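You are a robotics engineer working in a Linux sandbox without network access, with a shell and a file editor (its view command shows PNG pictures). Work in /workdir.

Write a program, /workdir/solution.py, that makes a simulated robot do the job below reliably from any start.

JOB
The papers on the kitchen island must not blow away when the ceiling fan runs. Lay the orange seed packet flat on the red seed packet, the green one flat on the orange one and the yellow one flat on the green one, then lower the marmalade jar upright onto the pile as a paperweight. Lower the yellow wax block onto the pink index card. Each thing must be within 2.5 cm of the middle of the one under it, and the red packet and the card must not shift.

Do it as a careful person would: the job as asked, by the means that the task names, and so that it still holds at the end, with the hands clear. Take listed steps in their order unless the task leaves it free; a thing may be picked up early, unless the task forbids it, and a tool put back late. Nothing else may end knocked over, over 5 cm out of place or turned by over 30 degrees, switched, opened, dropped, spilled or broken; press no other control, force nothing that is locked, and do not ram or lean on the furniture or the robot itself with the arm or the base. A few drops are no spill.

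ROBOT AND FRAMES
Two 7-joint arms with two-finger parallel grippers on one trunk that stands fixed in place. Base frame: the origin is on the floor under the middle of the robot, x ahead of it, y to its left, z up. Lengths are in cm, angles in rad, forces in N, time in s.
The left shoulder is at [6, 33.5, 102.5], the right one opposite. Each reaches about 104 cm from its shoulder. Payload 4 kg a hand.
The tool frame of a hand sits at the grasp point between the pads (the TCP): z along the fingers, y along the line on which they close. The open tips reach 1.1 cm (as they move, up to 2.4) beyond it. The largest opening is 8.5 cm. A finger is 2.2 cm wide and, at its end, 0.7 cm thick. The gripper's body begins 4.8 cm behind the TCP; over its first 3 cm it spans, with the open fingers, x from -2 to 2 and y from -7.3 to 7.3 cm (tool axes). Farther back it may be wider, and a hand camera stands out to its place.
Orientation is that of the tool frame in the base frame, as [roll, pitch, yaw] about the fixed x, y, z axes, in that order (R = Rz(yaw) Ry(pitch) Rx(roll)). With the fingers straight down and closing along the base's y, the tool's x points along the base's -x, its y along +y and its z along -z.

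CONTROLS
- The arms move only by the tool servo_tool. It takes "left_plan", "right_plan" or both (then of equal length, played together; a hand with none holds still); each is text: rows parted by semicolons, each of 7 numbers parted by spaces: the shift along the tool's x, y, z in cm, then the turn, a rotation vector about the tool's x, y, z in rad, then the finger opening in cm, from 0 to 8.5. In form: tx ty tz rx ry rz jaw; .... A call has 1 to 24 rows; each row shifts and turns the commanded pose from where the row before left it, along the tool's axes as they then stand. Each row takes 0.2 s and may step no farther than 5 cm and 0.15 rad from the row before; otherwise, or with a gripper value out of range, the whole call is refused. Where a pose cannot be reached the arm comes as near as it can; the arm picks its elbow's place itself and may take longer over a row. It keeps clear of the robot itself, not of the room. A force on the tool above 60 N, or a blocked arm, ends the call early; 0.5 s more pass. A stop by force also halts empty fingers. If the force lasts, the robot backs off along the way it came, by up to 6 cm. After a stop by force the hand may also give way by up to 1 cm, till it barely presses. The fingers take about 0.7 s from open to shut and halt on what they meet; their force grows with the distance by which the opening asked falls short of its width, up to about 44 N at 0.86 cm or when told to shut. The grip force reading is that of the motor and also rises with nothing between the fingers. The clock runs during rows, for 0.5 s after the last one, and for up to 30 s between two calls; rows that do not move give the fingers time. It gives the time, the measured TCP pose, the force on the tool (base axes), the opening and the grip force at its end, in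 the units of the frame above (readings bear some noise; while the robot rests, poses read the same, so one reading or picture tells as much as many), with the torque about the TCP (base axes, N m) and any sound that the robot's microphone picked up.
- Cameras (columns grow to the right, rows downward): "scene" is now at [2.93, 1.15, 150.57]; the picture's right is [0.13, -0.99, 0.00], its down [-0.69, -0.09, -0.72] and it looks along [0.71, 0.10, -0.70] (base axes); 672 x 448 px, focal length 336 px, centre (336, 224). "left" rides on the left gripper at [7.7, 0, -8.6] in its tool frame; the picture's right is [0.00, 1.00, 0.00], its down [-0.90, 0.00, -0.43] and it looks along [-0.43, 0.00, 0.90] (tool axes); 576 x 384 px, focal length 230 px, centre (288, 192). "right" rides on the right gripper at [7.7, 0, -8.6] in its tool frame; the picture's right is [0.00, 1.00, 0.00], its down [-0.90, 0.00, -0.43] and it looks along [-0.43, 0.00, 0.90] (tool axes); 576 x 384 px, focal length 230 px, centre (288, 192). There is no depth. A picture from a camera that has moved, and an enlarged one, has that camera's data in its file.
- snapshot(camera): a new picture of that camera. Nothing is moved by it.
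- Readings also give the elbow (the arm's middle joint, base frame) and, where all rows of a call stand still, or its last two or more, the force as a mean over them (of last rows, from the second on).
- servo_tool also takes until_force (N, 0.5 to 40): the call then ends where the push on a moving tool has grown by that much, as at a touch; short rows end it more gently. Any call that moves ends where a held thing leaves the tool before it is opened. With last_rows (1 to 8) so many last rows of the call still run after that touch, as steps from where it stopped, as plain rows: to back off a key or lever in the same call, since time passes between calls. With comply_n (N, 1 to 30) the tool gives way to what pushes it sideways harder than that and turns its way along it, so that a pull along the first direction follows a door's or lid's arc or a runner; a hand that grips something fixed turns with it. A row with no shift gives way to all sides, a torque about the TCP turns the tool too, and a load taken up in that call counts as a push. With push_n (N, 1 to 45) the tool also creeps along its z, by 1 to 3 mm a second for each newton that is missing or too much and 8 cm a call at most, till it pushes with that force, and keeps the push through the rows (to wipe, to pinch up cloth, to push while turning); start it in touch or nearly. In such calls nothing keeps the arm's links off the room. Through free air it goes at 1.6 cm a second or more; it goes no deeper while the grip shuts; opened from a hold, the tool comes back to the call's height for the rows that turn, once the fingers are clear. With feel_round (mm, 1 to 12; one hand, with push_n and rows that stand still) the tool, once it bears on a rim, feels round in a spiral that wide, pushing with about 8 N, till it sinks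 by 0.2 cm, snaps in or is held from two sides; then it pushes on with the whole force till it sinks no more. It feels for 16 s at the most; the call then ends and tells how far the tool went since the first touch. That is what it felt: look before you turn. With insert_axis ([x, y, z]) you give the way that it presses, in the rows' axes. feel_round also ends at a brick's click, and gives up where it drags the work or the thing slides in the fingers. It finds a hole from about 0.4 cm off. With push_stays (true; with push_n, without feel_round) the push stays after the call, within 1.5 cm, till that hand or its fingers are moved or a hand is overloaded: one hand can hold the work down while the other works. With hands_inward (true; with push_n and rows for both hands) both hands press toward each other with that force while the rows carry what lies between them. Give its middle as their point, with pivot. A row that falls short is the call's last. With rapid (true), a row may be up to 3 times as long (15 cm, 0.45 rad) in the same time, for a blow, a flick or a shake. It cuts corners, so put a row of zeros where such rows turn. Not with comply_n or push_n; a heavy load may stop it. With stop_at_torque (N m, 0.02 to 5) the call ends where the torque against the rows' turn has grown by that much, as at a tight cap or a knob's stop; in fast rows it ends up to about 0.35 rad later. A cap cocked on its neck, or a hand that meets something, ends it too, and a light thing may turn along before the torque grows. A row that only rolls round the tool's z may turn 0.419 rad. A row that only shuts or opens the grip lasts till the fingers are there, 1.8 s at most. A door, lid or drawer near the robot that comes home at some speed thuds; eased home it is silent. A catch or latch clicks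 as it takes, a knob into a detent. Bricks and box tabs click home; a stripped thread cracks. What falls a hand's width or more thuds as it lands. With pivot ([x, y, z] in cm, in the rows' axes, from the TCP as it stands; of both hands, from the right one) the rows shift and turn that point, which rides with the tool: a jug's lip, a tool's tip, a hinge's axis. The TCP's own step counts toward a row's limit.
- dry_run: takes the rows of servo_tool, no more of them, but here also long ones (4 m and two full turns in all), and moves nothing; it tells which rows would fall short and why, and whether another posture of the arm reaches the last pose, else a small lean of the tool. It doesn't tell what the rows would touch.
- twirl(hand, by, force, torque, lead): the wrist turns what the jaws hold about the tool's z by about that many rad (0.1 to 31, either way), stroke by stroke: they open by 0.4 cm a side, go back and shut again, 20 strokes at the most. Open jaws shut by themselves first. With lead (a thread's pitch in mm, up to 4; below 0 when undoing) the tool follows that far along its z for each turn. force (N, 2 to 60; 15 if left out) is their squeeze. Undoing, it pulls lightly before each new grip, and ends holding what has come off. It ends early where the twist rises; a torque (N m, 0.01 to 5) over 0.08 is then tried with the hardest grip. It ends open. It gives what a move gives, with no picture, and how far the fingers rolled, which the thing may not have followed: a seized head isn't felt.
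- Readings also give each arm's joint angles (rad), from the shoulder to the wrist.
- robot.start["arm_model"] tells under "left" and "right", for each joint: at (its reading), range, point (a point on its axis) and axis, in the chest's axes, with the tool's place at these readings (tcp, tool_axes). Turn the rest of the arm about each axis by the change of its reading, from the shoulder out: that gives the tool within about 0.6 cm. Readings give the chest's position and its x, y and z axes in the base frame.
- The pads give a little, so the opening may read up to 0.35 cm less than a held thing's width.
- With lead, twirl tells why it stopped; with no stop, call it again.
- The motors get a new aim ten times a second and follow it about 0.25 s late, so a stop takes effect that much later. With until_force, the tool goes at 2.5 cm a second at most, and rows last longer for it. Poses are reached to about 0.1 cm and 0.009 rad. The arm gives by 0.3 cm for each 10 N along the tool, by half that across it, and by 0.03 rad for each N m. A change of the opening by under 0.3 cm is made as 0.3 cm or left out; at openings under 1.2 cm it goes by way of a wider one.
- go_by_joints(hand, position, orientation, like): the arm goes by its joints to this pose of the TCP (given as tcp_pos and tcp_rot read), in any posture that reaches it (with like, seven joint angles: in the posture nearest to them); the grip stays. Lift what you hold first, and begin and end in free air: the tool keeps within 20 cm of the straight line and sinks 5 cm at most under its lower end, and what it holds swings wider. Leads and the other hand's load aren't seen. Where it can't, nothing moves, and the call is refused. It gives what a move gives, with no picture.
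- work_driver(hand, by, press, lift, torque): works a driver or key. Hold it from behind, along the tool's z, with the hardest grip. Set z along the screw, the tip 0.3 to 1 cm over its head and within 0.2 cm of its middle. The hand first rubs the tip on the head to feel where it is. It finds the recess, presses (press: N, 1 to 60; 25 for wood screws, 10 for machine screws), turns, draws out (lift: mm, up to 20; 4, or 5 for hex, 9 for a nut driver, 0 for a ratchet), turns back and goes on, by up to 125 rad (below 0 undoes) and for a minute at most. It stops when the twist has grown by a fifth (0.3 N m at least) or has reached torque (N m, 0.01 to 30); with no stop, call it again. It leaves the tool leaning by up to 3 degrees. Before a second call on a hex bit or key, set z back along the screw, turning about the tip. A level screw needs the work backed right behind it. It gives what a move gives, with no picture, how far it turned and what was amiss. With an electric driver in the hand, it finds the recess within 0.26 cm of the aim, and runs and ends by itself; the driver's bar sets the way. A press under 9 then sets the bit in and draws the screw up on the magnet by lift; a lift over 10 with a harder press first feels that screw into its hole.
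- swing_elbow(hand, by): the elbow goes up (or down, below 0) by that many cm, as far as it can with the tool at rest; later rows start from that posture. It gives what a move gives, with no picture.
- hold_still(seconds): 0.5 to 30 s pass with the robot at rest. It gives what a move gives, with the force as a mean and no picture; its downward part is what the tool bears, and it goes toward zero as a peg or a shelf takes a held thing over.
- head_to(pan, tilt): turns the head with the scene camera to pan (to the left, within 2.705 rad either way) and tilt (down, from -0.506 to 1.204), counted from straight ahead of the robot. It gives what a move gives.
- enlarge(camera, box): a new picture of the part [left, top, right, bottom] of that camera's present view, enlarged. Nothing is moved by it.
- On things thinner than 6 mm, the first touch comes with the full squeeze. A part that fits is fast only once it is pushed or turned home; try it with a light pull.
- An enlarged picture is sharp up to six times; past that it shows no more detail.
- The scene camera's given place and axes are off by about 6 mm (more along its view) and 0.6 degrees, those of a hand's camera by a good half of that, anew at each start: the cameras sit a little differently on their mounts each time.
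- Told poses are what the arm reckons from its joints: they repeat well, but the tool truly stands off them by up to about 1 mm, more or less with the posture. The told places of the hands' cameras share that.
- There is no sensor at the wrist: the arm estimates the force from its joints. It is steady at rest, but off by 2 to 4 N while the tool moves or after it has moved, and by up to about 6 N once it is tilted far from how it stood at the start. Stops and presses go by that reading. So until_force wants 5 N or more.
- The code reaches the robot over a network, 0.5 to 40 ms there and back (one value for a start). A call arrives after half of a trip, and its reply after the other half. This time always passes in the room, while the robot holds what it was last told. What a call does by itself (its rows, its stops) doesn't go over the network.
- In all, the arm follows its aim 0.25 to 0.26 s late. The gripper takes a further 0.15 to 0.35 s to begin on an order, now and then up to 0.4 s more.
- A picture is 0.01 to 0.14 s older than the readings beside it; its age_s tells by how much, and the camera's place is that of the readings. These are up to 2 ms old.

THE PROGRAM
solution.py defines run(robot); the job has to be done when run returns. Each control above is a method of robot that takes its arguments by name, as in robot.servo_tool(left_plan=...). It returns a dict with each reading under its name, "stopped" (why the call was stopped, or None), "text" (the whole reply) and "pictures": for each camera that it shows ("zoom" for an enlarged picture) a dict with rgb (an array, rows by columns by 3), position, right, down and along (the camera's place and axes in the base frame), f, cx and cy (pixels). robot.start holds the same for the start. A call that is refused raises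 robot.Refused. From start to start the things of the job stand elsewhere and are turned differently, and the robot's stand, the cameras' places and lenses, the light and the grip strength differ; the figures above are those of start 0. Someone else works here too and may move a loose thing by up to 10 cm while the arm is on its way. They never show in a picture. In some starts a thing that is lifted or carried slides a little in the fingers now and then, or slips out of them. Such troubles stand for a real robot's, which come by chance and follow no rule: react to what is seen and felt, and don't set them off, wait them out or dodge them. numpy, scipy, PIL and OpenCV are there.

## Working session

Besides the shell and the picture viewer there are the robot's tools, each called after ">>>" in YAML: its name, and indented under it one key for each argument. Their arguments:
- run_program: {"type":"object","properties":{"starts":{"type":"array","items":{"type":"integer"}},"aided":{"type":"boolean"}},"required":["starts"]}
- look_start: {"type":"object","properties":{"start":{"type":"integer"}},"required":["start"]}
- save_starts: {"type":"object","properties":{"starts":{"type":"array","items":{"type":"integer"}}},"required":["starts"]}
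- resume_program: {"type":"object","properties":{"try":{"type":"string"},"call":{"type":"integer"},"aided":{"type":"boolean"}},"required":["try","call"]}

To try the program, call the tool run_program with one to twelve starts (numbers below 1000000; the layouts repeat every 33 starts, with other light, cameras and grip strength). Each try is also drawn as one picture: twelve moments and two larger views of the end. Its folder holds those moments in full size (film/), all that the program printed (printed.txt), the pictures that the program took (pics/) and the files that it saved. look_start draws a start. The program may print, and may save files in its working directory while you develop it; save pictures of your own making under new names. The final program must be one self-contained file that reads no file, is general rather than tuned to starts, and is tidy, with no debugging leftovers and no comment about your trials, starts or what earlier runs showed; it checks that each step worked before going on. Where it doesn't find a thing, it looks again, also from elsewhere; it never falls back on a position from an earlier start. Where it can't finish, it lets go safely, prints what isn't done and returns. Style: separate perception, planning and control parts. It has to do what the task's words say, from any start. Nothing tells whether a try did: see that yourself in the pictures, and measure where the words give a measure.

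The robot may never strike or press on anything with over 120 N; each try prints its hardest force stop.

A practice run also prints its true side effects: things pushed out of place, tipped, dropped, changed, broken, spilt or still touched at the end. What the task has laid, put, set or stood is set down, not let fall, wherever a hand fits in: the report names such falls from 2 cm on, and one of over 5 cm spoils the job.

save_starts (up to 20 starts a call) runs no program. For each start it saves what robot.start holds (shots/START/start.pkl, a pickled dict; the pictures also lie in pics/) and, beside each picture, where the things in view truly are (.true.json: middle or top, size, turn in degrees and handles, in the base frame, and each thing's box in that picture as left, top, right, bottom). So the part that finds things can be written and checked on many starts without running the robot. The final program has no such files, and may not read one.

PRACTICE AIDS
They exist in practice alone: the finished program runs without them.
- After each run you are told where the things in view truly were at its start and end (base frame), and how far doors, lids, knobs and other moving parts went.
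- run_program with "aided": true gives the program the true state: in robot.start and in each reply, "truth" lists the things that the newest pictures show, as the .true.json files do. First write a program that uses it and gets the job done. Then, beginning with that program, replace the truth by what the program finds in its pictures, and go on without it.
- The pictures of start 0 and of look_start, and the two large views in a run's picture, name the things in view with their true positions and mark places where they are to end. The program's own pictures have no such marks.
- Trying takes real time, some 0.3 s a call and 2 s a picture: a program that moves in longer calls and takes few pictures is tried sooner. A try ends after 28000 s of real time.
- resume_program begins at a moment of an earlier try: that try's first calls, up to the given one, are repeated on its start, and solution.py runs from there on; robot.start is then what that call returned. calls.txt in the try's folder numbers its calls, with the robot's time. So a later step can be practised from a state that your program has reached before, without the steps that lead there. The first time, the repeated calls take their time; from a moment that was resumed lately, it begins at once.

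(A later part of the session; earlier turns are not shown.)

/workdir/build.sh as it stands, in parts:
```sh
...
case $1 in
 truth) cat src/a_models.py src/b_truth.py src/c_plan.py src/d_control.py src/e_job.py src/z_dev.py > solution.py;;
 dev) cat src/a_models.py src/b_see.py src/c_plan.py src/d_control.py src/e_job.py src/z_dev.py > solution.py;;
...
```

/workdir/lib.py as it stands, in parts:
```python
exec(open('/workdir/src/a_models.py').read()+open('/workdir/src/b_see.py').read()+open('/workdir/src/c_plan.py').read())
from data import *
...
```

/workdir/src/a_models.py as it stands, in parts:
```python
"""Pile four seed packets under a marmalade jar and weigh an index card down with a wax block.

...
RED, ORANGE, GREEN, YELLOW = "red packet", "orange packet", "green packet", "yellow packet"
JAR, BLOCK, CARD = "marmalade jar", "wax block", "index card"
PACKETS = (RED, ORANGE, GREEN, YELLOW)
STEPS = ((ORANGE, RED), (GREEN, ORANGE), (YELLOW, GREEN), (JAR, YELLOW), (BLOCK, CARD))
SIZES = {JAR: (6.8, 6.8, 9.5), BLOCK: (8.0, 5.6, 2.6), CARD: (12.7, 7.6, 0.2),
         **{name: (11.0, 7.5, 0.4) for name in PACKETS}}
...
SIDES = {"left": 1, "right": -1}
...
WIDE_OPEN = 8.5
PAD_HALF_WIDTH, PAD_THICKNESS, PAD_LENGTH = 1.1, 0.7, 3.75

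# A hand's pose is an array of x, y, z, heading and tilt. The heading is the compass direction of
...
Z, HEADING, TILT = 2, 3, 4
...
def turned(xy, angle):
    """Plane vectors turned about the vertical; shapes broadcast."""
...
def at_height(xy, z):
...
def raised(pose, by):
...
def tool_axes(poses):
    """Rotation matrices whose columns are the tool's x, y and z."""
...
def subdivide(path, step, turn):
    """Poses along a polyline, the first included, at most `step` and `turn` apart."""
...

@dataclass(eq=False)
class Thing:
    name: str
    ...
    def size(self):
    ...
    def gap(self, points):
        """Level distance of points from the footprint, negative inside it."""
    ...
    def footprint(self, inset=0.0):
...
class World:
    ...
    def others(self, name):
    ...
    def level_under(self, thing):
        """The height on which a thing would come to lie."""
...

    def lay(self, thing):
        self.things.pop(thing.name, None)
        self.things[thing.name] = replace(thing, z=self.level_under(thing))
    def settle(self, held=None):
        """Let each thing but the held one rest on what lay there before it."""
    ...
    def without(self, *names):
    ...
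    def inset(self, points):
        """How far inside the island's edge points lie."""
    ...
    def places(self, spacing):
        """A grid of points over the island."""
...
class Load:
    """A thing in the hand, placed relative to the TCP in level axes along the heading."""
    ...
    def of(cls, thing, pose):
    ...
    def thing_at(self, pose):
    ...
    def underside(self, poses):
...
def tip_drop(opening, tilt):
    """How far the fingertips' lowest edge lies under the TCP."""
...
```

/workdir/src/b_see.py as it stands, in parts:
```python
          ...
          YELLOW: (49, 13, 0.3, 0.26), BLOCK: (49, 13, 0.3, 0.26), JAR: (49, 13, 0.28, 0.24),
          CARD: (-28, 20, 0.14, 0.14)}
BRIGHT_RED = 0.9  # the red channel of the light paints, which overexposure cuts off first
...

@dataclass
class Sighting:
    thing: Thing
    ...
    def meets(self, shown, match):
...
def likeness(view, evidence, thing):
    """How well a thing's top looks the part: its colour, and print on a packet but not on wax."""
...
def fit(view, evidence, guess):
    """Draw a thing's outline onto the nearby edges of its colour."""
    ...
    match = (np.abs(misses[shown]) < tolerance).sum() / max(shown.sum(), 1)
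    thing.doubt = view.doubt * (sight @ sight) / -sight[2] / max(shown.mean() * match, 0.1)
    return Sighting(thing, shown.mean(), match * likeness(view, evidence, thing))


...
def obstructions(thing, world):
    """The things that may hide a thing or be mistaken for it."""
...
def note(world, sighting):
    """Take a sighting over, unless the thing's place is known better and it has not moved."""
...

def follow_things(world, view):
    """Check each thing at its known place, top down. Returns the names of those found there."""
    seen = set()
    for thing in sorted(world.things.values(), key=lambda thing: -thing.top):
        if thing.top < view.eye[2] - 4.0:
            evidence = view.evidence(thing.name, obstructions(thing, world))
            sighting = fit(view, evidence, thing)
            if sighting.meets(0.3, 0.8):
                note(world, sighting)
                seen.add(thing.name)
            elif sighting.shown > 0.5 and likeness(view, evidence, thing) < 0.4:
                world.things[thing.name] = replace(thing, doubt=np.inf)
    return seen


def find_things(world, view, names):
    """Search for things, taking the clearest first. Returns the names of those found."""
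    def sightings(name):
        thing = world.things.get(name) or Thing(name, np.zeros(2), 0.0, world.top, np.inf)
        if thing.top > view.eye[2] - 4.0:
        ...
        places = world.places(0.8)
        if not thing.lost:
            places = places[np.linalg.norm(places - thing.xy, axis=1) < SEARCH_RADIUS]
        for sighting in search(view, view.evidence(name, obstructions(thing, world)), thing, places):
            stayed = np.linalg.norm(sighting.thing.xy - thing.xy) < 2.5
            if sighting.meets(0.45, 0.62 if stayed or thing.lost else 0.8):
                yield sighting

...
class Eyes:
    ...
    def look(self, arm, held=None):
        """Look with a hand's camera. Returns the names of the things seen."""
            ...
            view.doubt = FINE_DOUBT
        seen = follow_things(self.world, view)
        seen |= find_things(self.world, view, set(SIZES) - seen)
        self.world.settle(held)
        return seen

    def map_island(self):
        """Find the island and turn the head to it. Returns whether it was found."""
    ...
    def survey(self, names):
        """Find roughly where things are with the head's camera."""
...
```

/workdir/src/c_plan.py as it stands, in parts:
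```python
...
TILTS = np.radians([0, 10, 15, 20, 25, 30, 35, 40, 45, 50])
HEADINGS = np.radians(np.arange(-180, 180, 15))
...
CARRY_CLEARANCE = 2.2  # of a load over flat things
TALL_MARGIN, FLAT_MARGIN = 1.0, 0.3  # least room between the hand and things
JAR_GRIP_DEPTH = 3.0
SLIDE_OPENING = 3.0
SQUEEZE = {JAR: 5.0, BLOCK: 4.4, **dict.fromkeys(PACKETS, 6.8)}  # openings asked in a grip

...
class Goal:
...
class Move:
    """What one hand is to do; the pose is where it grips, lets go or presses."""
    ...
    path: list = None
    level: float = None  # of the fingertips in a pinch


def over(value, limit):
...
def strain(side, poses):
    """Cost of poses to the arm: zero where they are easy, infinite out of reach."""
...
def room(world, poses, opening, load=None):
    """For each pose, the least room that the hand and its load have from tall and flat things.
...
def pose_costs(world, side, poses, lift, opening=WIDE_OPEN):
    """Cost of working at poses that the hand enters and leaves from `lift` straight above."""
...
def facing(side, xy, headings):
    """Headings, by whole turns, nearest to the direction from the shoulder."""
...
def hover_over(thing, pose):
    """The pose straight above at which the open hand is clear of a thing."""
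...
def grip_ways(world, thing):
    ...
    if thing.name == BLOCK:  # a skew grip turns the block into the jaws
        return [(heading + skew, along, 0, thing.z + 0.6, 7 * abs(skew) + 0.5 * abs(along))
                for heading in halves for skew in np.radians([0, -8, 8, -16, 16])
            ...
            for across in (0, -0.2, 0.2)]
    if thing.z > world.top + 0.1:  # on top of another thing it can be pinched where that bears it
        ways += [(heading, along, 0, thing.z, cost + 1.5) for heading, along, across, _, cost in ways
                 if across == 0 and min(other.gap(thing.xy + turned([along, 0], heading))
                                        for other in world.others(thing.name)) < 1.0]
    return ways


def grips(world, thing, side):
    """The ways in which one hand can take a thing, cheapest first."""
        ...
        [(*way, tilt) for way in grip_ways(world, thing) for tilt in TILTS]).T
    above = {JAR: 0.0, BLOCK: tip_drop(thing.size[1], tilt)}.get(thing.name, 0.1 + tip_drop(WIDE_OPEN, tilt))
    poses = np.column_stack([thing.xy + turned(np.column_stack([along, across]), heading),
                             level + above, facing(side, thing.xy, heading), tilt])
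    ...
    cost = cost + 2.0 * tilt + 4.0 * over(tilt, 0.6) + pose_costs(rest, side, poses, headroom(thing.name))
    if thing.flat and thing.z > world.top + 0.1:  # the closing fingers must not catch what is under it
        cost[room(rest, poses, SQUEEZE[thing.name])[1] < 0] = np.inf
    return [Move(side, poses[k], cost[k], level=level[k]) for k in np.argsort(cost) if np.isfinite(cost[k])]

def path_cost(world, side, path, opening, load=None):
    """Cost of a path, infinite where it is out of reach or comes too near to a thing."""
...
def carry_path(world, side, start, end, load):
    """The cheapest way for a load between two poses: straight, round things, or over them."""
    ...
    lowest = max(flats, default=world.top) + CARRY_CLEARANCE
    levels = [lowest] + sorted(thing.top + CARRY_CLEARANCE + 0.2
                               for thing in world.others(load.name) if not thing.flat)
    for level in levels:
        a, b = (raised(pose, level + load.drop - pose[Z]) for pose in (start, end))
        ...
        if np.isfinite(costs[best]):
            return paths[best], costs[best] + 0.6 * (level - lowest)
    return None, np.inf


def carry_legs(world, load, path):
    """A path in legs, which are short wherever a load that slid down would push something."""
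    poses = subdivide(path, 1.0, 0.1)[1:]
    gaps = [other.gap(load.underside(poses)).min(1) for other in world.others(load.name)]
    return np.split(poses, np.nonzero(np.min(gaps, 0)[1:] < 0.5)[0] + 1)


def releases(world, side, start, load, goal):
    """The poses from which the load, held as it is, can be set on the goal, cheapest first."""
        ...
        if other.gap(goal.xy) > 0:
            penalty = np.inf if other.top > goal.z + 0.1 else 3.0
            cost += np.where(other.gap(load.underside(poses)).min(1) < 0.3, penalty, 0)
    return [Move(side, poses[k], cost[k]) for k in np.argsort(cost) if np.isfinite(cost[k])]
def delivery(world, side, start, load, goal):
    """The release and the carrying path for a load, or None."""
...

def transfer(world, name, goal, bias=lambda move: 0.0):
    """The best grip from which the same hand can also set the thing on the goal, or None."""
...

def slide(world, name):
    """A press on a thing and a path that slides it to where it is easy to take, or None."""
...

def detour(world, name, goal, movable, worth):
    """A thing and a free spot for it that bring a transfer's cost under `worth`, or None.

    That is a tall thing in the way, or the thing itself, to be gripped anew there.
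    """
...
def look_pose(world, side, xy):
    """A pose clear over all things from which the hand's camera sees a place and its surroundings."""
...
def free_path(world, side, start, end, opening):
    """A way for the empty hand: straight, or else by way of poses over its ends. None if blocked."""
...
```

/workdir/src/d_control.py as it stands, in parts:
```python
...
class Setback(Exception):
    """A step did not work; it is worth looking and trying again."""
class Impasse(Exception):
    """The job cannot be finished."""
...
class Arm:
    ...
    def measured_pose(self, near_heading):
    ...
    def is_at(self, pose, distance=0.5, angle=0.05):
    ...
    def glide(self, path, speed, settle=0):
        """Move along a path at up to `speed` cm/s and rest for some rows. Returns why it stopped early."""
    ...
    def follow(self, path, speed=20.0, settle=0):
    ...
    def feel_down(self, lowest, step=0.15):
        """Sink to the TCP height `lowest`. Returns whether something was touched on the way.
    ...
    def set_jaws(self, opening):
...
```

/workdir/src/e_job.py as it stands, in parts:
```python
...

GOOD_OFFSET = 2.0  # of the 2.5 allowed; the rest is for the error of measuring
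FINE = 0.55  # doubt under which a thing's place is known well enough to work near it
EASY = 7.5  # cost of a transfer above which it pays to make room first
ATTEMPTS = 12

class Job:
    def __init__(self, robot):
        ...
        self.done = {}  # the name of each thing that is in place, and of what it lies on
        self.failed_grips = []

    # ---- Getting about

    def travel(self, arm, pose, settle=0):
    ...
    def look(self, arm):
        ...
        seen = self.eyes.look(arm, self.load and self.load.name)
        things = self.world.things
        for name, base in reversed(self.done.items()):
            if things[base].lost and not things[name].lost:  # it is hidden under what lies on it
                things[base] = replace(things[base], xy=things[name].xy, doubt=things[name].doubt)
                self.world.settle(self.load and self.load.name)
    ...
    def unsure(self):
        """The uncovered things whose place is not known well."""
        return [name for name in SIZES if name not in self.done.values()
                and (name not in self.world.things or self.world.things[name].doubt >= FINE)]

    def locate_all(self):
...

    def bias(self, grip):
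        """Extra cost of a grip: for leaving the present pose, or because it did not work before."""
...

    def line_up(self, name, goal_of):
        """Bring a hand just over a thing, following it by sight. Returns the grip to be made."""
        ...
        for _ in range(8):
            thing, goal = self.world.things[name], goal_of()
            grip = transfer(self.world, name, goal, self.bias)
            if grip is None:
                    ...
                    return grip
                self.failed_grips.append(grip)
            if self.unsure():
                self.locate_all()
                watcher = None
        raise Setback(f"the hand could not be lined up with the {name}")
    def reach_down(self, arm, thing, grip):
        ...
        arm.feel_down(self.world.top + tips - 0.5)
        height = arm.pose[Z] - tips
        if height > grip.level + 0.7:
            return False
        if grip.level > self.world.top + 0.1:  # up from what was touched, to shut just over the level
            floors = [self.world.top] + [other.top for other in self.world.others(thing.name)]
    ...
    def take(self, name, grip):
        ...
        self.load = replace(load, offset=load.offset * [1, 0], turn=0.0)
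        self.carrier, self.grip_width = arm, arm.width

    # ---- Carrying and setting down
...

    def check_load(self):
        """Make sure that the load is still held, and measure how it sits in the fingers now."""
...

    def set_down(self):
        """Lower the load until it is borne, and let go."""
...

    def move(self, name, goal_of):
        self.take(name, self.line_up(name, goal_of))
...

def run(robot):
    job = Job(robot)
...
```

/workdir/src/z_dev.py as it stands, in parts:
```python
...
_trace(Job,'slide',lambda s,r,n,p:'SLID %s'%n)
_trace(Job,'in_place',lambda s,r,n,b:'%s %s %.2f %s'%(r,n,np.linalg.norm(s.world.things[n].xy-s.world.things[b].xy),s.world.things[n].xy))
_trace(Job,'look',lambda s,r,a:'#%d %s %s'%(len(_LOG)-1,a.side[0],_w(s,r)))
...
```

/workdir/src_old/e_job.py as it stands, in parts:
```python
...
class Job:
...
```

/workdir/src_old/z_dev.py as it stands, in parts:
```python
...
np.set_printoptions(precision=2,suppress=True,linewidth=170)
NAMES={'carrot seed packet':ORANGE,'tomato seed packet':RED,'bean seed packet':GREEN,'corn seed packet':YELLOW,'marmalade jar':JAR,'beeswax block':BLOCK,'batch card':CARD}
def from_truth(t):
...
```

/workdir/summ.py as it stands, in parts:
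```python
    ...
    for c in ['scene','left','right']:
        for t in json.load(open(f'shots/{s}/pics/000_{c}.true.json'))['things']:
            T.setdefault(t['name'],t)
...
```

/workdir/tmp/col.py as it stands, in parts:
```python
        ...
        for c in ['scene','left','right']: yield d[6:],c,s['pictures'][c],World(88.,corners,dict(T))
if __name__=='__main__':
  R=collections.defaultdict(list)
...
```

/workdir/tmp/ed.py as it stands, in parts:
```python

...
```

```bash
cd /workdir; cp -r src src_v2; python3 - <<'E'
import sys; sys.path.insert(0,'tmp')
from ed import *
# ---------- models
sub('src/a_models.py',[
("""    def lay(self, thing):
""","""    def lying_on(self, name):
        \"\"\"The things that were laid down after a thing and overlap it, the uppermost first.\"\"\"
        things = list(self.things.values())
        thing = self.things[name]
        return [other for other in things[:things.index(thing):-1]
                if not other.lost and thing.flat and thing.gap(other.footprint(0.6)).min() < 0]

    def lay(self, thing):
"""),
("PAD_HALF_WIDTH, PAD_THICKNESS, PAD_LENGTH = 1.1, 0.7, 3.75\n",
 "PAD_HALF_WIDTH, PAD_THICKNESS = 1.1, 0.7\nHAND_CAMERA = np.array([7.7, 0.0, -8.6])  # its place in the tool frame\n"),
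])
# ---------- perception
sub('src/b_see.py',[
("CARD: (-28, 20, 0.14, 0.14)}","CARD: (-28, 20, 0.12, 0.11)}"),
("""    thing.doubt = view.doubt * (sight @ sight) / -sight[2] / max(shown.mean() * match, 0.1)
    return Sighting(thing, shown.mean(), match * likeness(view, evidence, thing))
""","""    weakest = np.linalg.eigvalsh(normals[shown, :2].T @ normals[shown, :2])[0] / len(shown)
    share = min(shown.mean(), 4 * weakest)  # edges that all run one way do not fix a place
    thing.doubt = view.doubt * (sight @ sight) / -sight[2] / max(share * match, 0.1)
    return Sighting(thing, share, match * likeness(view, evidence, thing))
"""),
("""            if sighting.meets(0.45, 0.62 if stayed or thing.lost else 0.8):
""","""            if sighting.meets(0.45, 0.62 if stayed or thing.lost else 0.8) \\
                    or (thing.flat and sighting.meets(0.3, 0.87)):
"""),
])
cut('src/b_see.py',"def follow_things","def find_things",'''def follow_things(world, view):
    """Check each thing at its known place, top down.

    Returns the names of those that are there and of those that plainly are not.
    """
    seen, missing = set(), set()
    for thing in sorted(world.things.values(), key=lambda thing: -thing.top):
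        if thing.top < view.eye[2] - 4.0:
            evidence = view.evidence(thing.name, obstructions(thing, world))
            sighting = fit(view, evidence, thing)
            if sighting.meets(0.3, 0.8):
                note(world, sighting)
                seen.add(thing.name)
            elif sighting.shown > 0.5 and likeness(view, evidence, thing) < 0.4:
                missing.add(thing.name)
    return seen, missing


''')
sub('src/b_see.py',[
("""        seen = follow_things(self.world, view)
        seen |= find_things(self.world, view, set(SIZES) - seen)
        self.world.settle(held)
        return seen
""","""        seen, missing = follow_things(self.world, view)
        found = find_things(self.world, view, set(SIZES) - seen, missing)
        self.world.settle(held)
        if found:  # what has moved may now lie at another height, and hide other things
            seen, missing = follow_things(self.world, view)
        for name in missing - found:
            self.world.things[name].doubt = np.inf
        self.world.settle(held)
        return seen | found
"""),
("def find_things(world, view, names):\n    \"\"\"Search for things, taking the clearest first. Returns the names of those found.\"\"\"",
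 "def find_things(world, view, names, missing=()):\n    \"\"\"Search for things, taking the clearest first. Returns the names of those found.\"\"\""),
("""        if not thing.lost:
            places""","""        gone = thing.lost or name in missing
        if not gone:
            places"""),
("0.62 if stayed or thing.lost else 0.8","0.62 if stayed or gone else 0.8"),
])
E
sed -n '/^def obstructions/,/^class Eyes/p' src/b_see.py
```

```text
def obstructions(thing, world):
    """The things that may hide a thing or be mistaken for it."""
    return [other for other in world.others(thing.name) if not other.lost
            and (other.top > thing.top + 0.25 or PAINTS[other.name][0] == PAINTS[thing.name][0])]


def note(world, sighting):
    """Take a sighting over, unless the thing's place is known better and it has not moved."""
    new, old = sighting.thing, world.things.get(sighting.thing.name)
    if old is None or new.doubt < max(old.doubt, 0.45) \
            or np.linalg.norm(new.xy - old.xy) > 2.5 * new.doubt:
        world.things[new.name] = new


def follow_things(world, view):
    """Check each thing at its known place, top down.

    Returns the names of those that are there and of those that plainly are not.
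    """
    seen, missing = set(), set()
    for thing in sorted(world.things.values(), key=lambda thing: -thing.top):
        if thing.top < view.eye[2] - 4.0:
            evidence = view.evidence(thing.name, obstructions(thing, world))
            sighting = fit(view, evidence, thing)
            if sighting.meets(0.3, 0.8):
                note(world, sighting)
                seen.add(thing.name)
            elif sighting.shown > 0.5 and likeness(view, evidence, thing) < 0.4:
                missing.add(thing.name)
    return seen, missing


def find_things(world, view, names, missing=()):
    """Search for things, taking the clearest first. Returns the names of those found."""
    def sightings(name):
        thing = world.things.get(name) or Thing(name, np.zeros(2), 0.0, world.top, np.inf)
        if thing.top > view.eye[2] - 4.0:
            return
        places = world.places(0.8)
        gone = thing.lost or name in missing
        if not gone:
            places = places[np.linalg.norm(places - thing.xy, axis=1) < SEARCH_RADIUS]
        for sighting in search(view, view.evidence(name, obstructions(thing, world)), thing, places):
            stayed = np.linalg.norm(sighting.thing.xy - thing.xy) < 2.5
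            if sighting.meets(0.45, 0.62 if stayed or gone else 0.8) \
                    or (thing.flat and sighting.meets(0.3, 0.87)):
                yield sighting

    found = set()
    while True:
        options = [sighting for name in sorted(names - found) for sighting in sightings(name)]
        if not options:
            return found
        best = max(options, key=lambda sighting: sighting.merit)
        note(world, best)
        found.add(best.thing.name)


class Eyes:
```

```bash
cd /workdir; python3 - <<'E'
import sys; sys.path.insert(0,'tmp')
from ed import *
P='src/c_plan.py'
sub(P,[
("SLIDE_OPENING = 3.0\n","SLIDE_OPENING = 1.2\nSAFE_FALL = 4.7  # a load is carried no higher than this unless there is no other way\n"),
("""    level: float = None  # of the fingertips in a pinch
""","""    level: float = None  # on which the fingertips are to work
"""),
("""    if thing.z > world.top + 0.1:  # on top of another thing it can be pinched where that bears it
        ways += [(heading, along, 0, thing.z, cost + 1.5) for heading, along, across, _, cost in ways
                 if across == 0 and min(other.gap(thing.xy + turned([along, 0], heading))
                                        for other in world.others(thing.name)) < 1.0]
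    return ways
""","""    bearers = [other for other in world.others(thing.name) if abs(other.top - thing.z) < 0.05]
    return ways + [  # on top of another thing it can also be pinched where that bears it
        (heading, along, 0, thing.z, cost + 1.5) for heading, along, across, _, cost in ways
        if across == 0 and any(other.gap(thing.xy + turned([along, 0], heading)) < -0.3
                               for other in bearers)]
"""),
("""    above = {JAR: 0.0, BLOCK: tip_drop(thing.size[1], tilt)}.get(thing.name, 0.1 + tip_drop(WIDE_OPEN, tilt))
""","""    tips = np.where(level > world.top, tip_drop(thing.size[1], tilt), tip_drop(WIDE_OPEN, tilt))
    above = 0.0 if thing.name == JAR else tips + 0.1
"""),
("""    if thing.flat and thing.z > world.top + 0.1:  # the closing fingers must not catch what is under it
        cost[room(rest, poses, SQUEEZE[thing.name])[1] < 0] = np.inf
""","""    if thing.flat and thing.z > world.top:  # the closing fingers must not catch what is under it
        cost[room(rest, poses, thing.size[1])[1] < FLAT_MARGIN] = np.inf
"""),
("thing.z + 0.6, 7 * abs(skew)","thing.z + 0.5, 7 * abs(skew)"),
("""    levels = [lowest] + sorted(thing.top + CARRY_CLEARANCE + 0.2
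                               for thing in world.others(load.name) if not thing.flat)
""","""    levels = [lowest] + sorted(thing.top + 2.0 for thing in world.others(load.name) if not thing.flat)
"""),
("""            return paths[best], costs[best] + 0.6 * (level - lowest)
""","""            risk = 12.0 if level > world.top + SAFE_FALL else 0.6 * (level - lowest)
            return paths[best], costs[best] + risk
"""),
])
cut(P,"def carry_legs","def releases",'''def carry_legs(world, load, path):
    """A path in short legs, the shortest where a load that slid down would push something."""
    poses = subdivide(path, 1.0, 0.1)[1:]
    gaps = np.min([other.gap(load.underside(poses)).min(1) for other in world.others(load.name)], 0)
    return np.split(poses, [k for k in range(1, len(poses)) if k % 3 == 0 or gaps[k] < 0.5])


''')
sub(P,[
("""            penalty = np.inf if other.top > goal.z + 0.1 else 3.0
""","""            penalty = 3.0 if other.name == CARD else np.inf
"""),
("""def transfer(world""",'''def visible_share(pose, load, thing):
    """The share of a thing's outline that a hand's camera sees ahead of the fingers and the load."""
    axes, held = tool_axes(pose), load.thing_at(pose)
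    eye = pose[:3] + axes @ HAND_CAMERA
    rays = at_height(thing.footprint(), thing.top) - eye
    x, y, z = (rays @ axes).T
    visible = (np.abs(np.arctan2(x, z) + 0.2) < 0.4) & (np.abs(y) < np.hypot(x, z))
    for level in np.linspace(held.z, held.top, 4):
        visible &= held.gap(eye + rays * (level - eye[2]) / rays[:, 2:]) > 0.7
    return visible.mean()


def vantage(world, start, load, release, base):
    """A carrying path that ends near the release, where the base shows past the load, or None."""
    arrival, options = release.path[-1], []
    for distance, direction in [(0, 0), *product((4.0, 6.0, 8.0, 10.0), HEADINGS[::2])]:
        pose = arrival + np.append(turned([distance, 0], arrival[HEADING] + direction), [0, 0, 0])
        share = visible_share(pose, load, base)
        if share > 0.36 and world.inset(load.thing_at(pose).xy) > min(4.0, world.inset(base.xy) - 0.5):
            cost = 0.1 * np.linalg.norm((pose - start)[:2]) + 0.2 * distance + 8.0 * over(0.55, share)
            if distance:
                cost += path_cost(world, release.side, [pose, arrival], WIDE_OPEN, load)
            options.append((cost + strain(release.side, pose), pose))
    for cost, pose in sorted(options, key=lambda option: option[0])[:4]:
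        path, cost = carry_path(world, release.side, start, pose, load) if np.isfinite(cost) else (0, cost)
        if cost < release.cost + 5.0:
            return path
    return None


def transfer(world'''),
])
cut(P,"def slide(","def detour",'''def shifting_strokes(world, thing, shift):
    """The best stroke of each hand's shut fingertips that shifts a thing.

    On the bare island the thing is pressed on and drawn along. That would also drag anything that
    lies under it, so there it is pushed by its edge.
    """
    heading, tilt = np.array(list(product(HEADINGS, TILTS))).T
    spot, level, stroke, cost = thing.xy, thing.top, shift, 2.0 * tilt
    if thing.z > world.top:
        way = shift / np.linalg.norm(shift)
        edge = (thing.size[:2] / 2 / np.abs(turned(way, -thing.yaw)).clip(1e-6)).min()
        spot, level, stroke = thing.xy - (edge + 3.0) * way, thing.z, shift + 1.8 * way
        cost[tilt * (turned([1, 0], heading) @ way) > 0.05] = np.inf  # the tips would ride up on it
    for side in SIDES:
        starts = np.column_stack([np.tile(spot, (len(tilt), 1)), level + tip_drop(SLIDE_OPENING, tilt),
                                  facing(side, spot, heading), tilt])
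        ends = starts + np.append(stroke, [0, 0, 0])
        costs = cost + pose_costs(world, side, raised(starts, 0.1), 3.0, SLIDE_OPENING) \\
            + pose_costs(world.without(thing.name), side, raised(ends, 0.1), 3.0, SLIDE_OPENING)
        best = np.argmin(costs)
        yield Move(side, starts[best], costs[best], [ends[best]], level)


def slide(world, name):
    """A stroke that slides a thing to where it is easier to take, or None."""
    thing, rest = world.things[name], world.without(name)
    rim = thing.footprint()
    gaps = [(other, min(other.gap(rim).min() - 0.1, 1.0)) for other in world.others(name)]
    for length in (2.0, 3.5, 5.0, 7.5, 10.0, 13.0):
        options = []
        for angle in np.arange(12) * np.pi / 6:
            shift = turned([length, 0], thing.yaw + angle)
            moved = replace(thing, xy=thing.xy + shift)
            moved.z = rest.level_under(moved)
            swept = rim + np.linspace(0, 1, 12)[:, None, None] * shift
            if world.inset(moved.xy) < min(4.0, world.inset(thing.xy)) \\
                    or any(other.gap(swept).min() < least for other, least in gaps):
                continue
            ease = min((grip.cost for side in SIDES for grip in grips(world, moved, side)[:1]),
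                       default=np.inf)
            if thing.z > world.top:  # getting it down onto the island is progress by itself
                ease = min(ease, 2.0 if moved.z == world.top else np.inf) + abs(np.sin(2 * angle))
            if np.isfinite(ease):
                options += [replace(stroke, cost=stroke.cost + ease)
                            for stroke in shifting_strokes(world, thing, shift)]
        best = min(options, key=lambda move: move.cost, default=None)
        if best and best.cost < 2.0 + length:
            return best
    return None


def free_spots(world, name, near):
    """Goals on the bare island with room round them, best first."""
    spots = world.places(3.0)
    spots = spots[world.inset(spots) > 7.0]
    radius = np.hypot(*SIZES[name][:2]) / 2 if name != JAR else SIZES[name][0] / 2
    cost = 0.03 * np.linalg.norm(spots - near, axis=1)
    for other in world.others(name):
        gap = other.gap(spots) - radius - (10.0 if other.lost else 0.0)
        cost += np.where(gap > 1.5, 0.2 * over(7.0, gap), np.inf)
    goals = []
    for k in np.argsort(cost):
        if np.isfinite(cost[k]) and all(np.linalg.norm(spots[k] - goal.xy) > 7 for goal in goals):
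            goals.append(Goal(spots[k], world.top, None if name == JAR else 0.0))
    return goals[:6]


''')
sub(P,[("That is a tall thing in the way,","That is a thing in the way,")])
J='src/e_job.py'
sub(J,[
("GOOD_OFFSET = 2.0  # of the 2.5 allowed; the rest is for the error of measuring\n",
 "GOOD_OFFSET = 2.0  # of the 2.5 allowed; the rest is for the error of measuring\nWORST_OFFSET = 2.35  # at which a step that was already passed is done again\n"),
("EASY = 7.5","EASY = 9.0"),("ATTEMPTS = 12","ATTEMPTS = 45"),
("        self.failed_grips = []\n","        self.failed_grips = []\n        self.misses = 0  # grips in a row that did not get hold of anything\n        self.doubted = set()  # bases that were searched for because they did not show past a load\n"),
("""        return [name for name in SIZES if name not in self.done.values()
                and (name not in self.world.things or self.world.things[name].doubt >= FINE)]
""","""        things = self.world.things
        return [name for name in SIZES if name not in things
                or (things[name].doubt >= FINE and not self.world.lying_on(name))]
"""),
("    def line_up(self, name, goal_of):","    def line_up(self, name, target):"),
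("self.world.things[name], goal_of()\n            grip = transfer","self.world.things[name], self.goal(name, target)\n            grip = transfer"),
("""    def bias(self, grip):""",'''    def goal(self, name, target):
        """Where a thing is to go. The target is a goal or the name of the thing to set it on."""
        if isinstance(target, Goal):
            return target
        base = self.world.things[target]
        return Goal(base.xy, base.top, None if name == JAR else base.yaw)

    def bias(self, grip):'''),
("        height = arm.pose[Z] - tips\n","        arm.pose[Z] = arm.measured_pose(0.0)[Z] if grip.level > self.world.top else arm.pose[Z]\n        height = arm.pose[Z] - tips\n"),
("if grip.level > self.world.top + 0.1:  # up","if grip.level > self.world.top:  # up"),
("""            self.failed_grips.append(grip)
            self.let_go(arm, thing)
""","""            self.failed_grips.append(grip)
            self.misses += 1
            self.let_go(arm, thing)
"""),
("        self.carrier, self.grip_width = arm, arm.width\n","        self.carrier, self.grip_width, self.misses = arm, arm.width, 0\n"),
])
cut(J,"    def check_load","    def set_down",'''    def load_is_over_something(self):
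        rim = self.load.thing_at(self.carrier.pose).footprint()
        return any(other.gap(rim).min() < (10.0 if other.lost else 0.3)
                   for other in self.world.others(self.load.name))

    def check_load(self):
        """Make sure that the load is still held, and look. Returns the names of the things seen."""
        arm, name = self.carrier, self.load.name
        if not arm.holding:
            raise Setback(f"the {name} slipped out of the fingers")
        if self.load_has_slid():  # find its underside by touch
            level = self.world.level_under(self.load.thing_at(arm.pose))
            arm.feel_down(level + self.load.drop, step=0.2)
            self.load, self.grip_width = replace(self.load, drop=arm.pose[Z] - level), arm.width
            if not self.load_is_over_something():
                raise Setback(f"the {name} slid down in the fingers")
            arm.follow([raised(arm.pose, CARRY_CLEARANCE)], speed=5.0, settle=1)
        self.world.things[name] = self.load.thing_at(arm.pose)
        seen = self.look(arm)
        if name in seen and name != JAR:  # the fingers hide too much of the jar's lid
            measured = Load.of(self.world.things[name], arm.measured_pose(arm.pose[HEADING]))
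            self.load = replace(measured, drop=self.load.drop)
        return seen

    def carry(self, path):
        """Take the load along a path, up to where it is felt to slide, and check on it there."""
        arm, name = self.carrier, self.load.name
        for leg in carry_legs(self.world, self.load, [arm.pose, *path]) if name == JAR else [path]:
            stopped = arm.glide(leg, speed=12.0, settle=1)
            if self.load_has_slid():
                break
            if stopped:
                raise Setback(f"the {name} did not get there: {stopped}")
        return self.check_load()

    def plan_delivery(self, target):
        arm, name = self.carrier, self.load.name
        release = delivery(self.world, arm.side, arm.pose, self.load, self.goal(name, target))
        if release is None:
            raise Setback(f"there is no free way for the {name}")
        return release

    def sight_base(self, base):
        """Carry the load to just short of its base and make sure that this is still there."""
        for _ in range(2):
            path = vantage(self.world, self.carrier.pose, self.load, self.plan_delivery(base),
                           self.world.things[base])
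            if path is None or base in self.carry(path):
                return
            if self.carrier.is_at(path[-1]):
                break
        if base not in self.doubted:
            self.doubted.add(base)
            self.world.things[base].doubt = np.inf

    def deliver(self, target):
        """Bring the load over its target, following that by sight, and set it down."""
        arm, name = self.carrier, self.load.name
        self.carry([raised(arm.pose, CARRY_CLEARANCE)])
        if target in SIZES:
            self.sight_base(target)
        for _ in range(6):
            for other in {target, JAR} & set(SIZES) - {name}:
                if self.world.things[other].lost:
                    raise Setback(f"the {other} is not to be seen where it was")
            miss = self.goal(name, target).xy - self.load.thing_at(arm.pose).xy
            if np.linalg.norm(miss) < 1.0:
                arm.follow([arm.pose + np.append(miss, [0, 0, 0])], speed=5.0, settle=1)
                self.set_down()
                return
            self.carry(self.plan_delivery(target).path)
        raise Setback(f"the {name} could not be brought to its place")

    def put_aside(self):
        """Get rid of the load: where it is if the island is bare there, or else at a free spot."""
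        arm = self.carrier
        with suppress(Setback):
            if arm.holding and self.load_is_over_something():
                releases = (delivery(self.world, arm.side, arm.pose, self.load, spot)
                            for spot in free_spots(self.world, self.load.name, arm.pose[:2]))
                release = min(filter(None, releases), key=lambda move: move.cost, default=None)
                if release:
                    self.carry(release.path)
        self.set_down()

''')
cut(J,"    def move(self","def run(robot)",'''    def move(self, name, target):
        self.take(name, self.line_up(name, target))
        self.deliver(target)

    def slide(self, name, stroke):
        """Slide a thing with the shut fingertips to where it can be taken."""
        arm, start = self.arms[stroke.side], self.world.things[name].xy
        self.inspect(name, stroke.side)
        self.travel(arm, hover_over(self.world.things[name], stroke.pose), settle=2)
        self.look(arm)
        thing = self.world.things[name]
        if thing.lost or np.linalg.norm(thing.xy - start) > 1.0:
            raise Setback(f"the {name} is no longer where it was")
        arm.follow([raised(stroke.pose, 2.0)], speed=5.0)
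        arm.set_jaws(SLIDE_OPENING)
        touched = arm.feel_down(stroke.pose[Z] - 0.6)
        pressing = stroke.level > thing.z
        if touched or not pressing:
            pose = raised(arm.pose, -0.15 if pressing else 0.2) if touched else raised(stroke.pose, 0.15)
            shift = stroke.path[0] - stroke.pose
            arm.follow([pose], speed=2.0, settle=1)
            arm.glide([pose + shift], speed=3.0, settle=1)
            thing.xy = start + shift[:2] * (1 if pressing else 1 - 1.8 / np.linalg.norm(shift))
        arm.glide([raised(arm.pose, 2.5)], speed=5.0)
        self.misses = 0
        self.world.lay(thing)
        self.let_go(arm, self.world.things[name])

    # ---- The steps

    def in_place(self, name, base):
        thing, under = self.world.things[name], self.world.things[base]
        limit = WORST_OFFSET if name in self.done else GOOD_OFFSET
        return np.linalg.norm(thing.xy - under.xy) < limit and abs(thing.z - under.top) < 0.1

    def clear_away(self, name):
        """Move a thing to a free spot, or at least slide it to where it can be taken."""
        for spot in free_spots(self.world, name, self.world.things[name].xy):
            if transfer(self.world, name, spot):
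                return self.move(name, spot)
        return self.loosen(name)

    def loosen(self, name):
        stroke = slide(self.world, name) if name != JAR else None
        if stroke is None:
            raise Impasse(f"there is no way to take the {name}")
        self.slide(name, stroke)

    def advance(self, name, base):
        """Set a thing on its base or, where that is too hard as things lie, make it easier."""
        for cover in self.world.lying_on(name) + self.world.lying_on(base):
            if cover.name != name:
                return self.clear_away(cover.name)
        goal = self.goal(name, base)
        grip = transfer(self.world, name, goal)
        if grip is None or grip.cost > EASY:
            movable = [other for other, _ in STEPS if other != name and other not in self.done]
            aside = detour(self.world, name, goal, movable, grip.cost - 1.0 if grip else np.inf)
            if aside:
                return self.move(*aside)
        if grip is None or (self.misses > 1 and name != JAR and slide(self.world, name)):
            return self.loosen(name)
        return self.move(name, base)

    def persist(self, action):
        """Repeat an action until it reports success, with empty hands at the start of each go."""
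        for _ in range(ATTEMPTS):
            try:
                if self.load:
                    self.put_aside()
                if action():
                    return
            except Setback as setback:
                print(f"Setback: {setback}")
        raise Impasse("too many setbacks")

    def prepare(self):
        self.park()
        if self.world.corners is None and not self.eyes.map_island():
            raise Impasse("the island is not to be found")
        self.eyes.survey(self.unsure())
        self.locate_all()
        self.feel_top()
        return True

    def proceed(self):
        """Check the steps in their order and work on the first that does not hold.

        Returns whether they all hold.
        """
        self.locate_all()
        done = {}
        for name, base in STEPS:
            if not self.in_place(name, base):
                self.done = done
                self.advance(name, base)
                return False
            done[name] = base
        self.done = done
        return True

    def work(self):
        self.persist(self.prepare)
        self.persist(self.proceed)
        self.world.things[JAR].doubt = 1.0  # a last look at the pile
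        self.persist(self.proceed)

    def withdraw(self):
        with suppress(Setback):
            if self.load:
                self.put_aside()
        with suppress(Setback):
            self.park()


''')
sub('src/c_plan.py',[("@dataclass\nclass Goal","@dataclass(eq=False)\nclass Goal")])
sub('src/z_dev.py',[("_trace(Job,'in_place',lambda s,r,n,b:'%s %s %.2f %s'%(r,n,np.linalg.norm(s.world.things[n].xy-s.world.things[b].xy),s.world.things[n].xy))",
"""_adv=Job.advance
def _advance(s,n,b):
    T=s.world.things
    _say('ADVANCE',n,'|',' '.join('%s %.2f z%.1f'%(m[:3],np.linalg.norm(T[m].xy-T[c].xy),T[m].z-s.world.top) for m,c in STEPS if m in s.done or m==n),'|',T[n].xy,T[b].xy); return _adv(s,n,b)
Job.advance=_advance
_van=vantage
def vantage(w,st,l,r,b):
    p=_van(w,st,l,r,b); _say('VANTAGE',None if p is None else '%s share %.2f'%(turned((p[-1]-r.path[-1])[:2],-p[-1][3]),visible_share(p[-1],l,b))); return p""")])
E
cat > offplan.py <<'E'
import json,sys,time
exec(open('src/a_models.py').read()); exec(open('src/c_plan.py').read())
np.set_printoptions(precision=1,suppress=True,linewidth=160)
from multiprocessing import Pool
import pickle
NAMES={'carrot seed packet':ORANGE,'tomato seed packet':RED,'bean seed packet':GREEN,'corn seed packet':YELLOW,'marmalade jar':JAR,'beeswax block':BLOCK,'batch card':CARD}
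exec(open('src/b_see.py').read())
def from_truth(t):
    n=NAMES[t['name']]
    return Thing(n,np.array(t['centre'][:2]),np.radians(t['yaw']+(90 if n in PACKETS else 0)),88.0,.1)
def layout(s):
    w=World()
    for c in ['scene','left','right']:
        for t in json.load(open(f'shots/{s}/pics/000_{c}.true.json'))['things']:
            if t['name'] in NAMES: w.things[NAMES[t['name']]]=from_truth(t)
    P=np.array([t.xy for t in w.things.values()]); lo=P.min(0)-5; hi=P.max(0)+5
    mid=(lo+hi)/2; half=np.maximum((hi-lo)/2,[21,37]); lo=mid-half; hi=mid+half
    w.corners=np.array([[lo[0],lo[1]],[hi[0],lo[1]],[hi[0],hi[1]],[lo[0],hi[1]]])
    return w
def disturb(w,n,rng):
    for _ in range(50):
        t=replace(w.things[n]); t.xy=t.xy+turned([rng.uniform(4,10),0],rng.uniform(0,7))
        if w.inset(t.footprint()).min()>0 and min(o.gap(t.footprint()).min() for o in w.others(n))>.5: w.things[n]=t; return
def play(job):
    s,mode,seed=job; rng=np.random.default_rng(seed*100+s)
    w=layout(s); out=[]; t0=time.time(); done=[]; worst=0
    if mode=='move': disturb(w,list(SIZES)[rng.integers(7)],rng)
    dropper=PACKETS[1+rng.integers(3)] if mode=='drop' else None
    def mv(n,goal,base=None):
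        nonlocal dropper
        g=transfer(w,n,goal); L=Load.of(w.things[n],g.pose); d=delivery(w,g.side,g.pose,L,goal)
        v=base and vantage(w,raised(g.pose,2.2),L,d,w.things[base])
        fp=free_path(w,g.side,look_pose(w,g.side,w.things[n].xy),hover_over(w.things[n],g.pose),8.5)
        t=L.thing_at(d.pose)
        out.append('%s%s %s c%.1f t%.0f o%.0f%s%s%s%s|'%(n[:3],'' if base else '>spot',g.side[0],g.cost,np.degrees(g.pose[4]),L.offset[0],' HIGH%.1f'%(d.path[0][2]-L.drop-88) if d.path[0][2]-L.drop>92.2 else '',
            (' v%.0f'%np.linalg.norm((v[-1]-d.path[-1])[:2]) if v else ' NOVANT') if base else '','' if fp else ' NOPATH',' up' if t.flat and g.level>88 else ''))
        if n==dropper and base:
            for _ in range(50):
                u=replace(t,xy=t.xy+turned([rng.uniform(2,10),0],rng.uniform(0,7)),yaw=t.yaw+rng.normal()*.2)
                if w.inset(u.xy)>4 and min(o.gap(u.footprint()).min() for o in w.others(n) if not o.flat)>2: break
            dropper=None; out.append('DROP%s'%turned(u.xy-t.xy,-t.yaw)); w.lay(u); return False
        w.lay(t); return True
    for n,b in STEPS:
      for k in range(6):
        B=w.things[b]; goal=Goal(B.xy,B.top,None if n==JAR else B.yaw); t1=time.time()
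        g=transfer(w,n,goal); a=None
        if g is None or g.cost>9: a=detour(w,n,goal,[o for o,_ in STEPS if o!=n and o not in done],g.cost-1 if g else np.inf)
        sl=slide(w,n) if g is None and not a and n!=JAR else None
        worst=max(worst,time.time()-t1)
        if a: out.append('(%s)'%(g and round(g.cost,1))); mv(*a)
        elif g:
            if mv(n,goal,b): break
        elif sl:
            sh=(sl.path[0]-sl.pose)[:2]; push=sl.level==w.things[n].z
            if push: sh*=1-1.8/np.linalg.norm(sh)
            out.append('%s%.1f'%('PUSH' if push else 'SLIDE',np.linalg.norm(sh))); w.lay(replace(w.things[n],xy=w.things[n].xy+sh))
        else: out.append('IMPASSE '+n); return '%d/%d '%(s,seed)+' '.join(out)
      else: out.append('LOOP '+n)
      done.append(n)
    return '%d/%d %.0fs '%(s,seed,worst)+' '.join(out)
if __name__=='__main__':
    for r in Pool(2).imap(play,[(s,sys.argv[1],k) for k in range(int(sys.argv[2])) for s in range(33)]): print(r,flush=True)
E
./build.sh dev; time python3 offplan.py plain 1
```

```text
1657 solution.py
0/0 0s ora r c2.2 t35 o0 v6| gre l c2.8 t35 o0 v6| yel r c2.7 t35 o0 v6| mar l c2.9 t40 o0 v8| wax r c1.2 t10 o0 v4|
1/0 0s ora l c3.2 t25 o-3 v6| gre l c1.6 t15 o0 v4| yel r c2.8 t30 o1 v6| mar l c3.1 t45 o0 v10| wax r c1.1 t0 o0 v4|
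2/0 0s ora l c2.0 t0 o5 NOVANT| gre l c1.2 t15 o0 v4| yel l c0.8 t0 o0 v4| mar l c2.3 t35 o0 v6| wax r c1.8 t30 o0 v4|
3/0 0s ora l c2.3 t20 o0 v6| gre l c1.6 t20 o0 v4| yel l c4.8 t45 o0 v6| mar l c1.6 t25 o0 v4| wax r c5.6 t35 o0 v4|
4/0 0s ora l c1.2 t0 o0 v4| gre l c2.2 t25 o0 v6| yel l c1.7 t15 o0 v4| mar r c1.5 t25 o0 v6| wax r c5.6 t35 o0 v4|
5/0 0s ora l c0.6 t0 o0 v4| gre l c1.9 t30 o0 v4| yel l c3.4 t15 o0 v4| mar l c1.5 t25 o0 v4| wax r c1.3 t15 o0 v4|
6/0 0s ora l c0.9 t0 o0 v4| gre l c0.7 t0 o0 v4| yel r c6.5 t35 o-5 v6| mar l c1.1 t15 o0 v0| wax r c1.3 t15 o0 v4|
7/0 0s ora l c1.2 t0 o2 v4| gre l c1.1 t0 o0 v4| yel r c1.1 t10 o0 v4| mar l c1.8 t30 o0 v6| wax r c2.4 t25 o0 v4|
8/0 0s ora l c1.2 t15 o0 v6| gre l c1.2 t15 o0 v6| yel l c2.0 t35 o0 v6| mar l c2.8 t40 o0 v8| wax r c1.2 t15 o0 v4|
9/0 0s ora l c0.7 t0 o0 v4| gre l c5.4 t15 o-5 v6| yel l c2.0 t25 o0 v4| mar l c1.2 t15 o0 v4| wax r c1.6 t10 o0 v4|
10/0 0s ora l c0.8 t0 o0 v4| gre l c1.5 t20 o0 v4| yel r c2.4 t25 o0 v6| mar l c1.7 t30 o0 v6| wax r c2.2 t30 o0 v4|
11/0 0s ora l c2.6 t20 o0 v4| gre l c2.2 t35 o0 v6| yel r c3.1 t35 o1 v6| mar l c2.5 t40 o0 v10| wax r c5.2 t50 o0 v8|
12/0 0s ora l c1.1 t0 o0 v4| gre l c2.1 t25 o0 v6| yel r c4.3 t0 o-5 v6| mar r c0.6 t0 o0 v4| wax r c0.6 t0 o0 v4|
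13/0 0s ora l c1.4 t10 o0 v4| gre l c2.0 t25 o0 v6| yel r c3.5 t25 o1 v4| mar r c2.7 t40 o0 v10| wax r c2.0 t10 o0 v4|
14/0 0s ora l c1.0 t0 o0 v4| gre l c0.9 t0 o0 v4| yel l c0.8 t0 o0 v4| mar l c0.7 t0 o-0 v0| wax r c0.7 t0 o0 v4|
15/0 1s ora l c1.2 t0 o1 v4| gre l c1.1 t10 o0 v4| yel r c3.6 t15 o0 HIGH4.6 v6| mar r c1.0 t10 o0 v4| wax r c1.3 t0 o0 v4|
16/0 0s ora l c2.2 t10 o3 v4| gre l c1.2 t0 o0 v4| yel r c3.5 t35 o0 v6| mar l c1.8 t30 o0 v6| wax l c0.7 t0 o0 v4|
17/0 0s ora l c1.2 t10 o0 v4| gre l c1.3 t10 o0 v4| yel r c1.9 t30 o0 v6| mar r c2.4 t35 o0 v10| wax r c1.5 t0 o0 v4|
18/0 0s ora l c1.0 t0 o0 v4| gre l c1.0 t0 o0 v4| yel l c2.6 t30 o0 v4| mar l c1.8 t30 o0 v6| wax r c2.4 t35 o0 v6|
19/0 0s ora l c0.8 t0 o0 v4| gre r c3.7 t30 o5 v4| yel r c0.7 t0 o0 v4| mar l c1.3 t15 o0 v4| wax r c1.1 t0 o0 v4|
20/0 0s ora l c2.4 t20 o0 v6| gre l c1.2 t10 o0 v4| yel r c2.9 t15 o0 v6| mar l c2.0 t35 o0 v8| wax r c5.6 t45 o0 v6|
21/0 0s ora r c0.5 t0 o0 v4| gre l c1.3 t15 o0 v4| yel r c1.1 t0 o0 v4| mar r c1.4 t20 o0 v4| wax r c0.6 t0 o0 v4|
22/0 0s ora l c0.8 t0 o0 v4| gre l c2.4 t35 o0 v4| yel r c1.8 t25 o0 v10| mar l c3.6 t45 o0 NOVANT| wax r c0.7 t0 o0 v4|
23/0 0s ora l c1.0 t0 o0 v4| gre l c0.9 t0 o0 v4| yel r c2.6 t0 o0 v4| mar r c1.6 t25 o0 v4| wax r c0.8 t0 o0 v4|
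24/0 0s ora l c0.5 t0 o0 v4| gre l c1.5 t15 o0 v4| yel l c2.8 t20 o1 v4| mar l c1.0 t10 o0 v0| wax r c1.6 t15 o0 v4|
25/0 27s (16.4) mar>spot l c0.1 t0 o-0| ora l c0.8 t0 o0 v4| gre l c0.7 t0 o0 v4| yel l c0.6 t0 o0 v4| mar r c0.5 t0 o0 v4| wax r c1.3 t0 o0 v4|
26/0 0s ora l c2.3 t0 o1 v4| gre l c1.9 t15 o0 v6| yel r c3.4 t15 o0 v4| mar l c1.1 t15 o0 v4| wax r c0.9 t0 o0 v4|
27/0 0s ora l c1.3 t0 o0 v4| gre l c1.7 t10 o0 v6| yel r c2.4 t25 o0 v6| mar l c2.5 t35 o0 v8| wax l c2.7 t30 o0 v4|
28/0 2s ora l c1.0 t0 o1 v4| (None) mar>spot l c1.3 t35 o0| gre l c2.2 t35 o0 v6| yel r c1.8 t30 o0 v6| mar l c2.0 t35 o0 v8| wax r c0.9 t0 o0 v4|
29/0 0s ora l c1.3 t0 o0 v4| gre l c2.1 t15 o0 v6| yel r c2.0 t10 o0 v4| mar r c1.4 t20 o0 v4| wax r c1.2 t0 o0 v4|
30/0 0s ora l c3.9 t30 o5 v4| gre r c1.9 t25 o0 v6| yel r c1.2 t0 o0 v4| mar r c1.6 t20 o0 v4| wax r c1.3 t10 o0 v4|
31/0 0s ora l c0.9 t0 o0 v4| gre l c0.9 t0 o0 v4| yel l c2.5 t0 o0 v4| mar l c0.7 t0 o-0 v0| wax l c0.6 t0 o0 v4|
32/0 0s ora l c0.8 t0 o0 v4| gre l c1.7 t0 o2 v4| yel r c1.6 t15 o0 v4| mar l c1.0 t10 o0 v0| wax r c1.6 t0 o0 v0|
real	0m49.735s
user	1m23.261s
sys	0m0.341s
```

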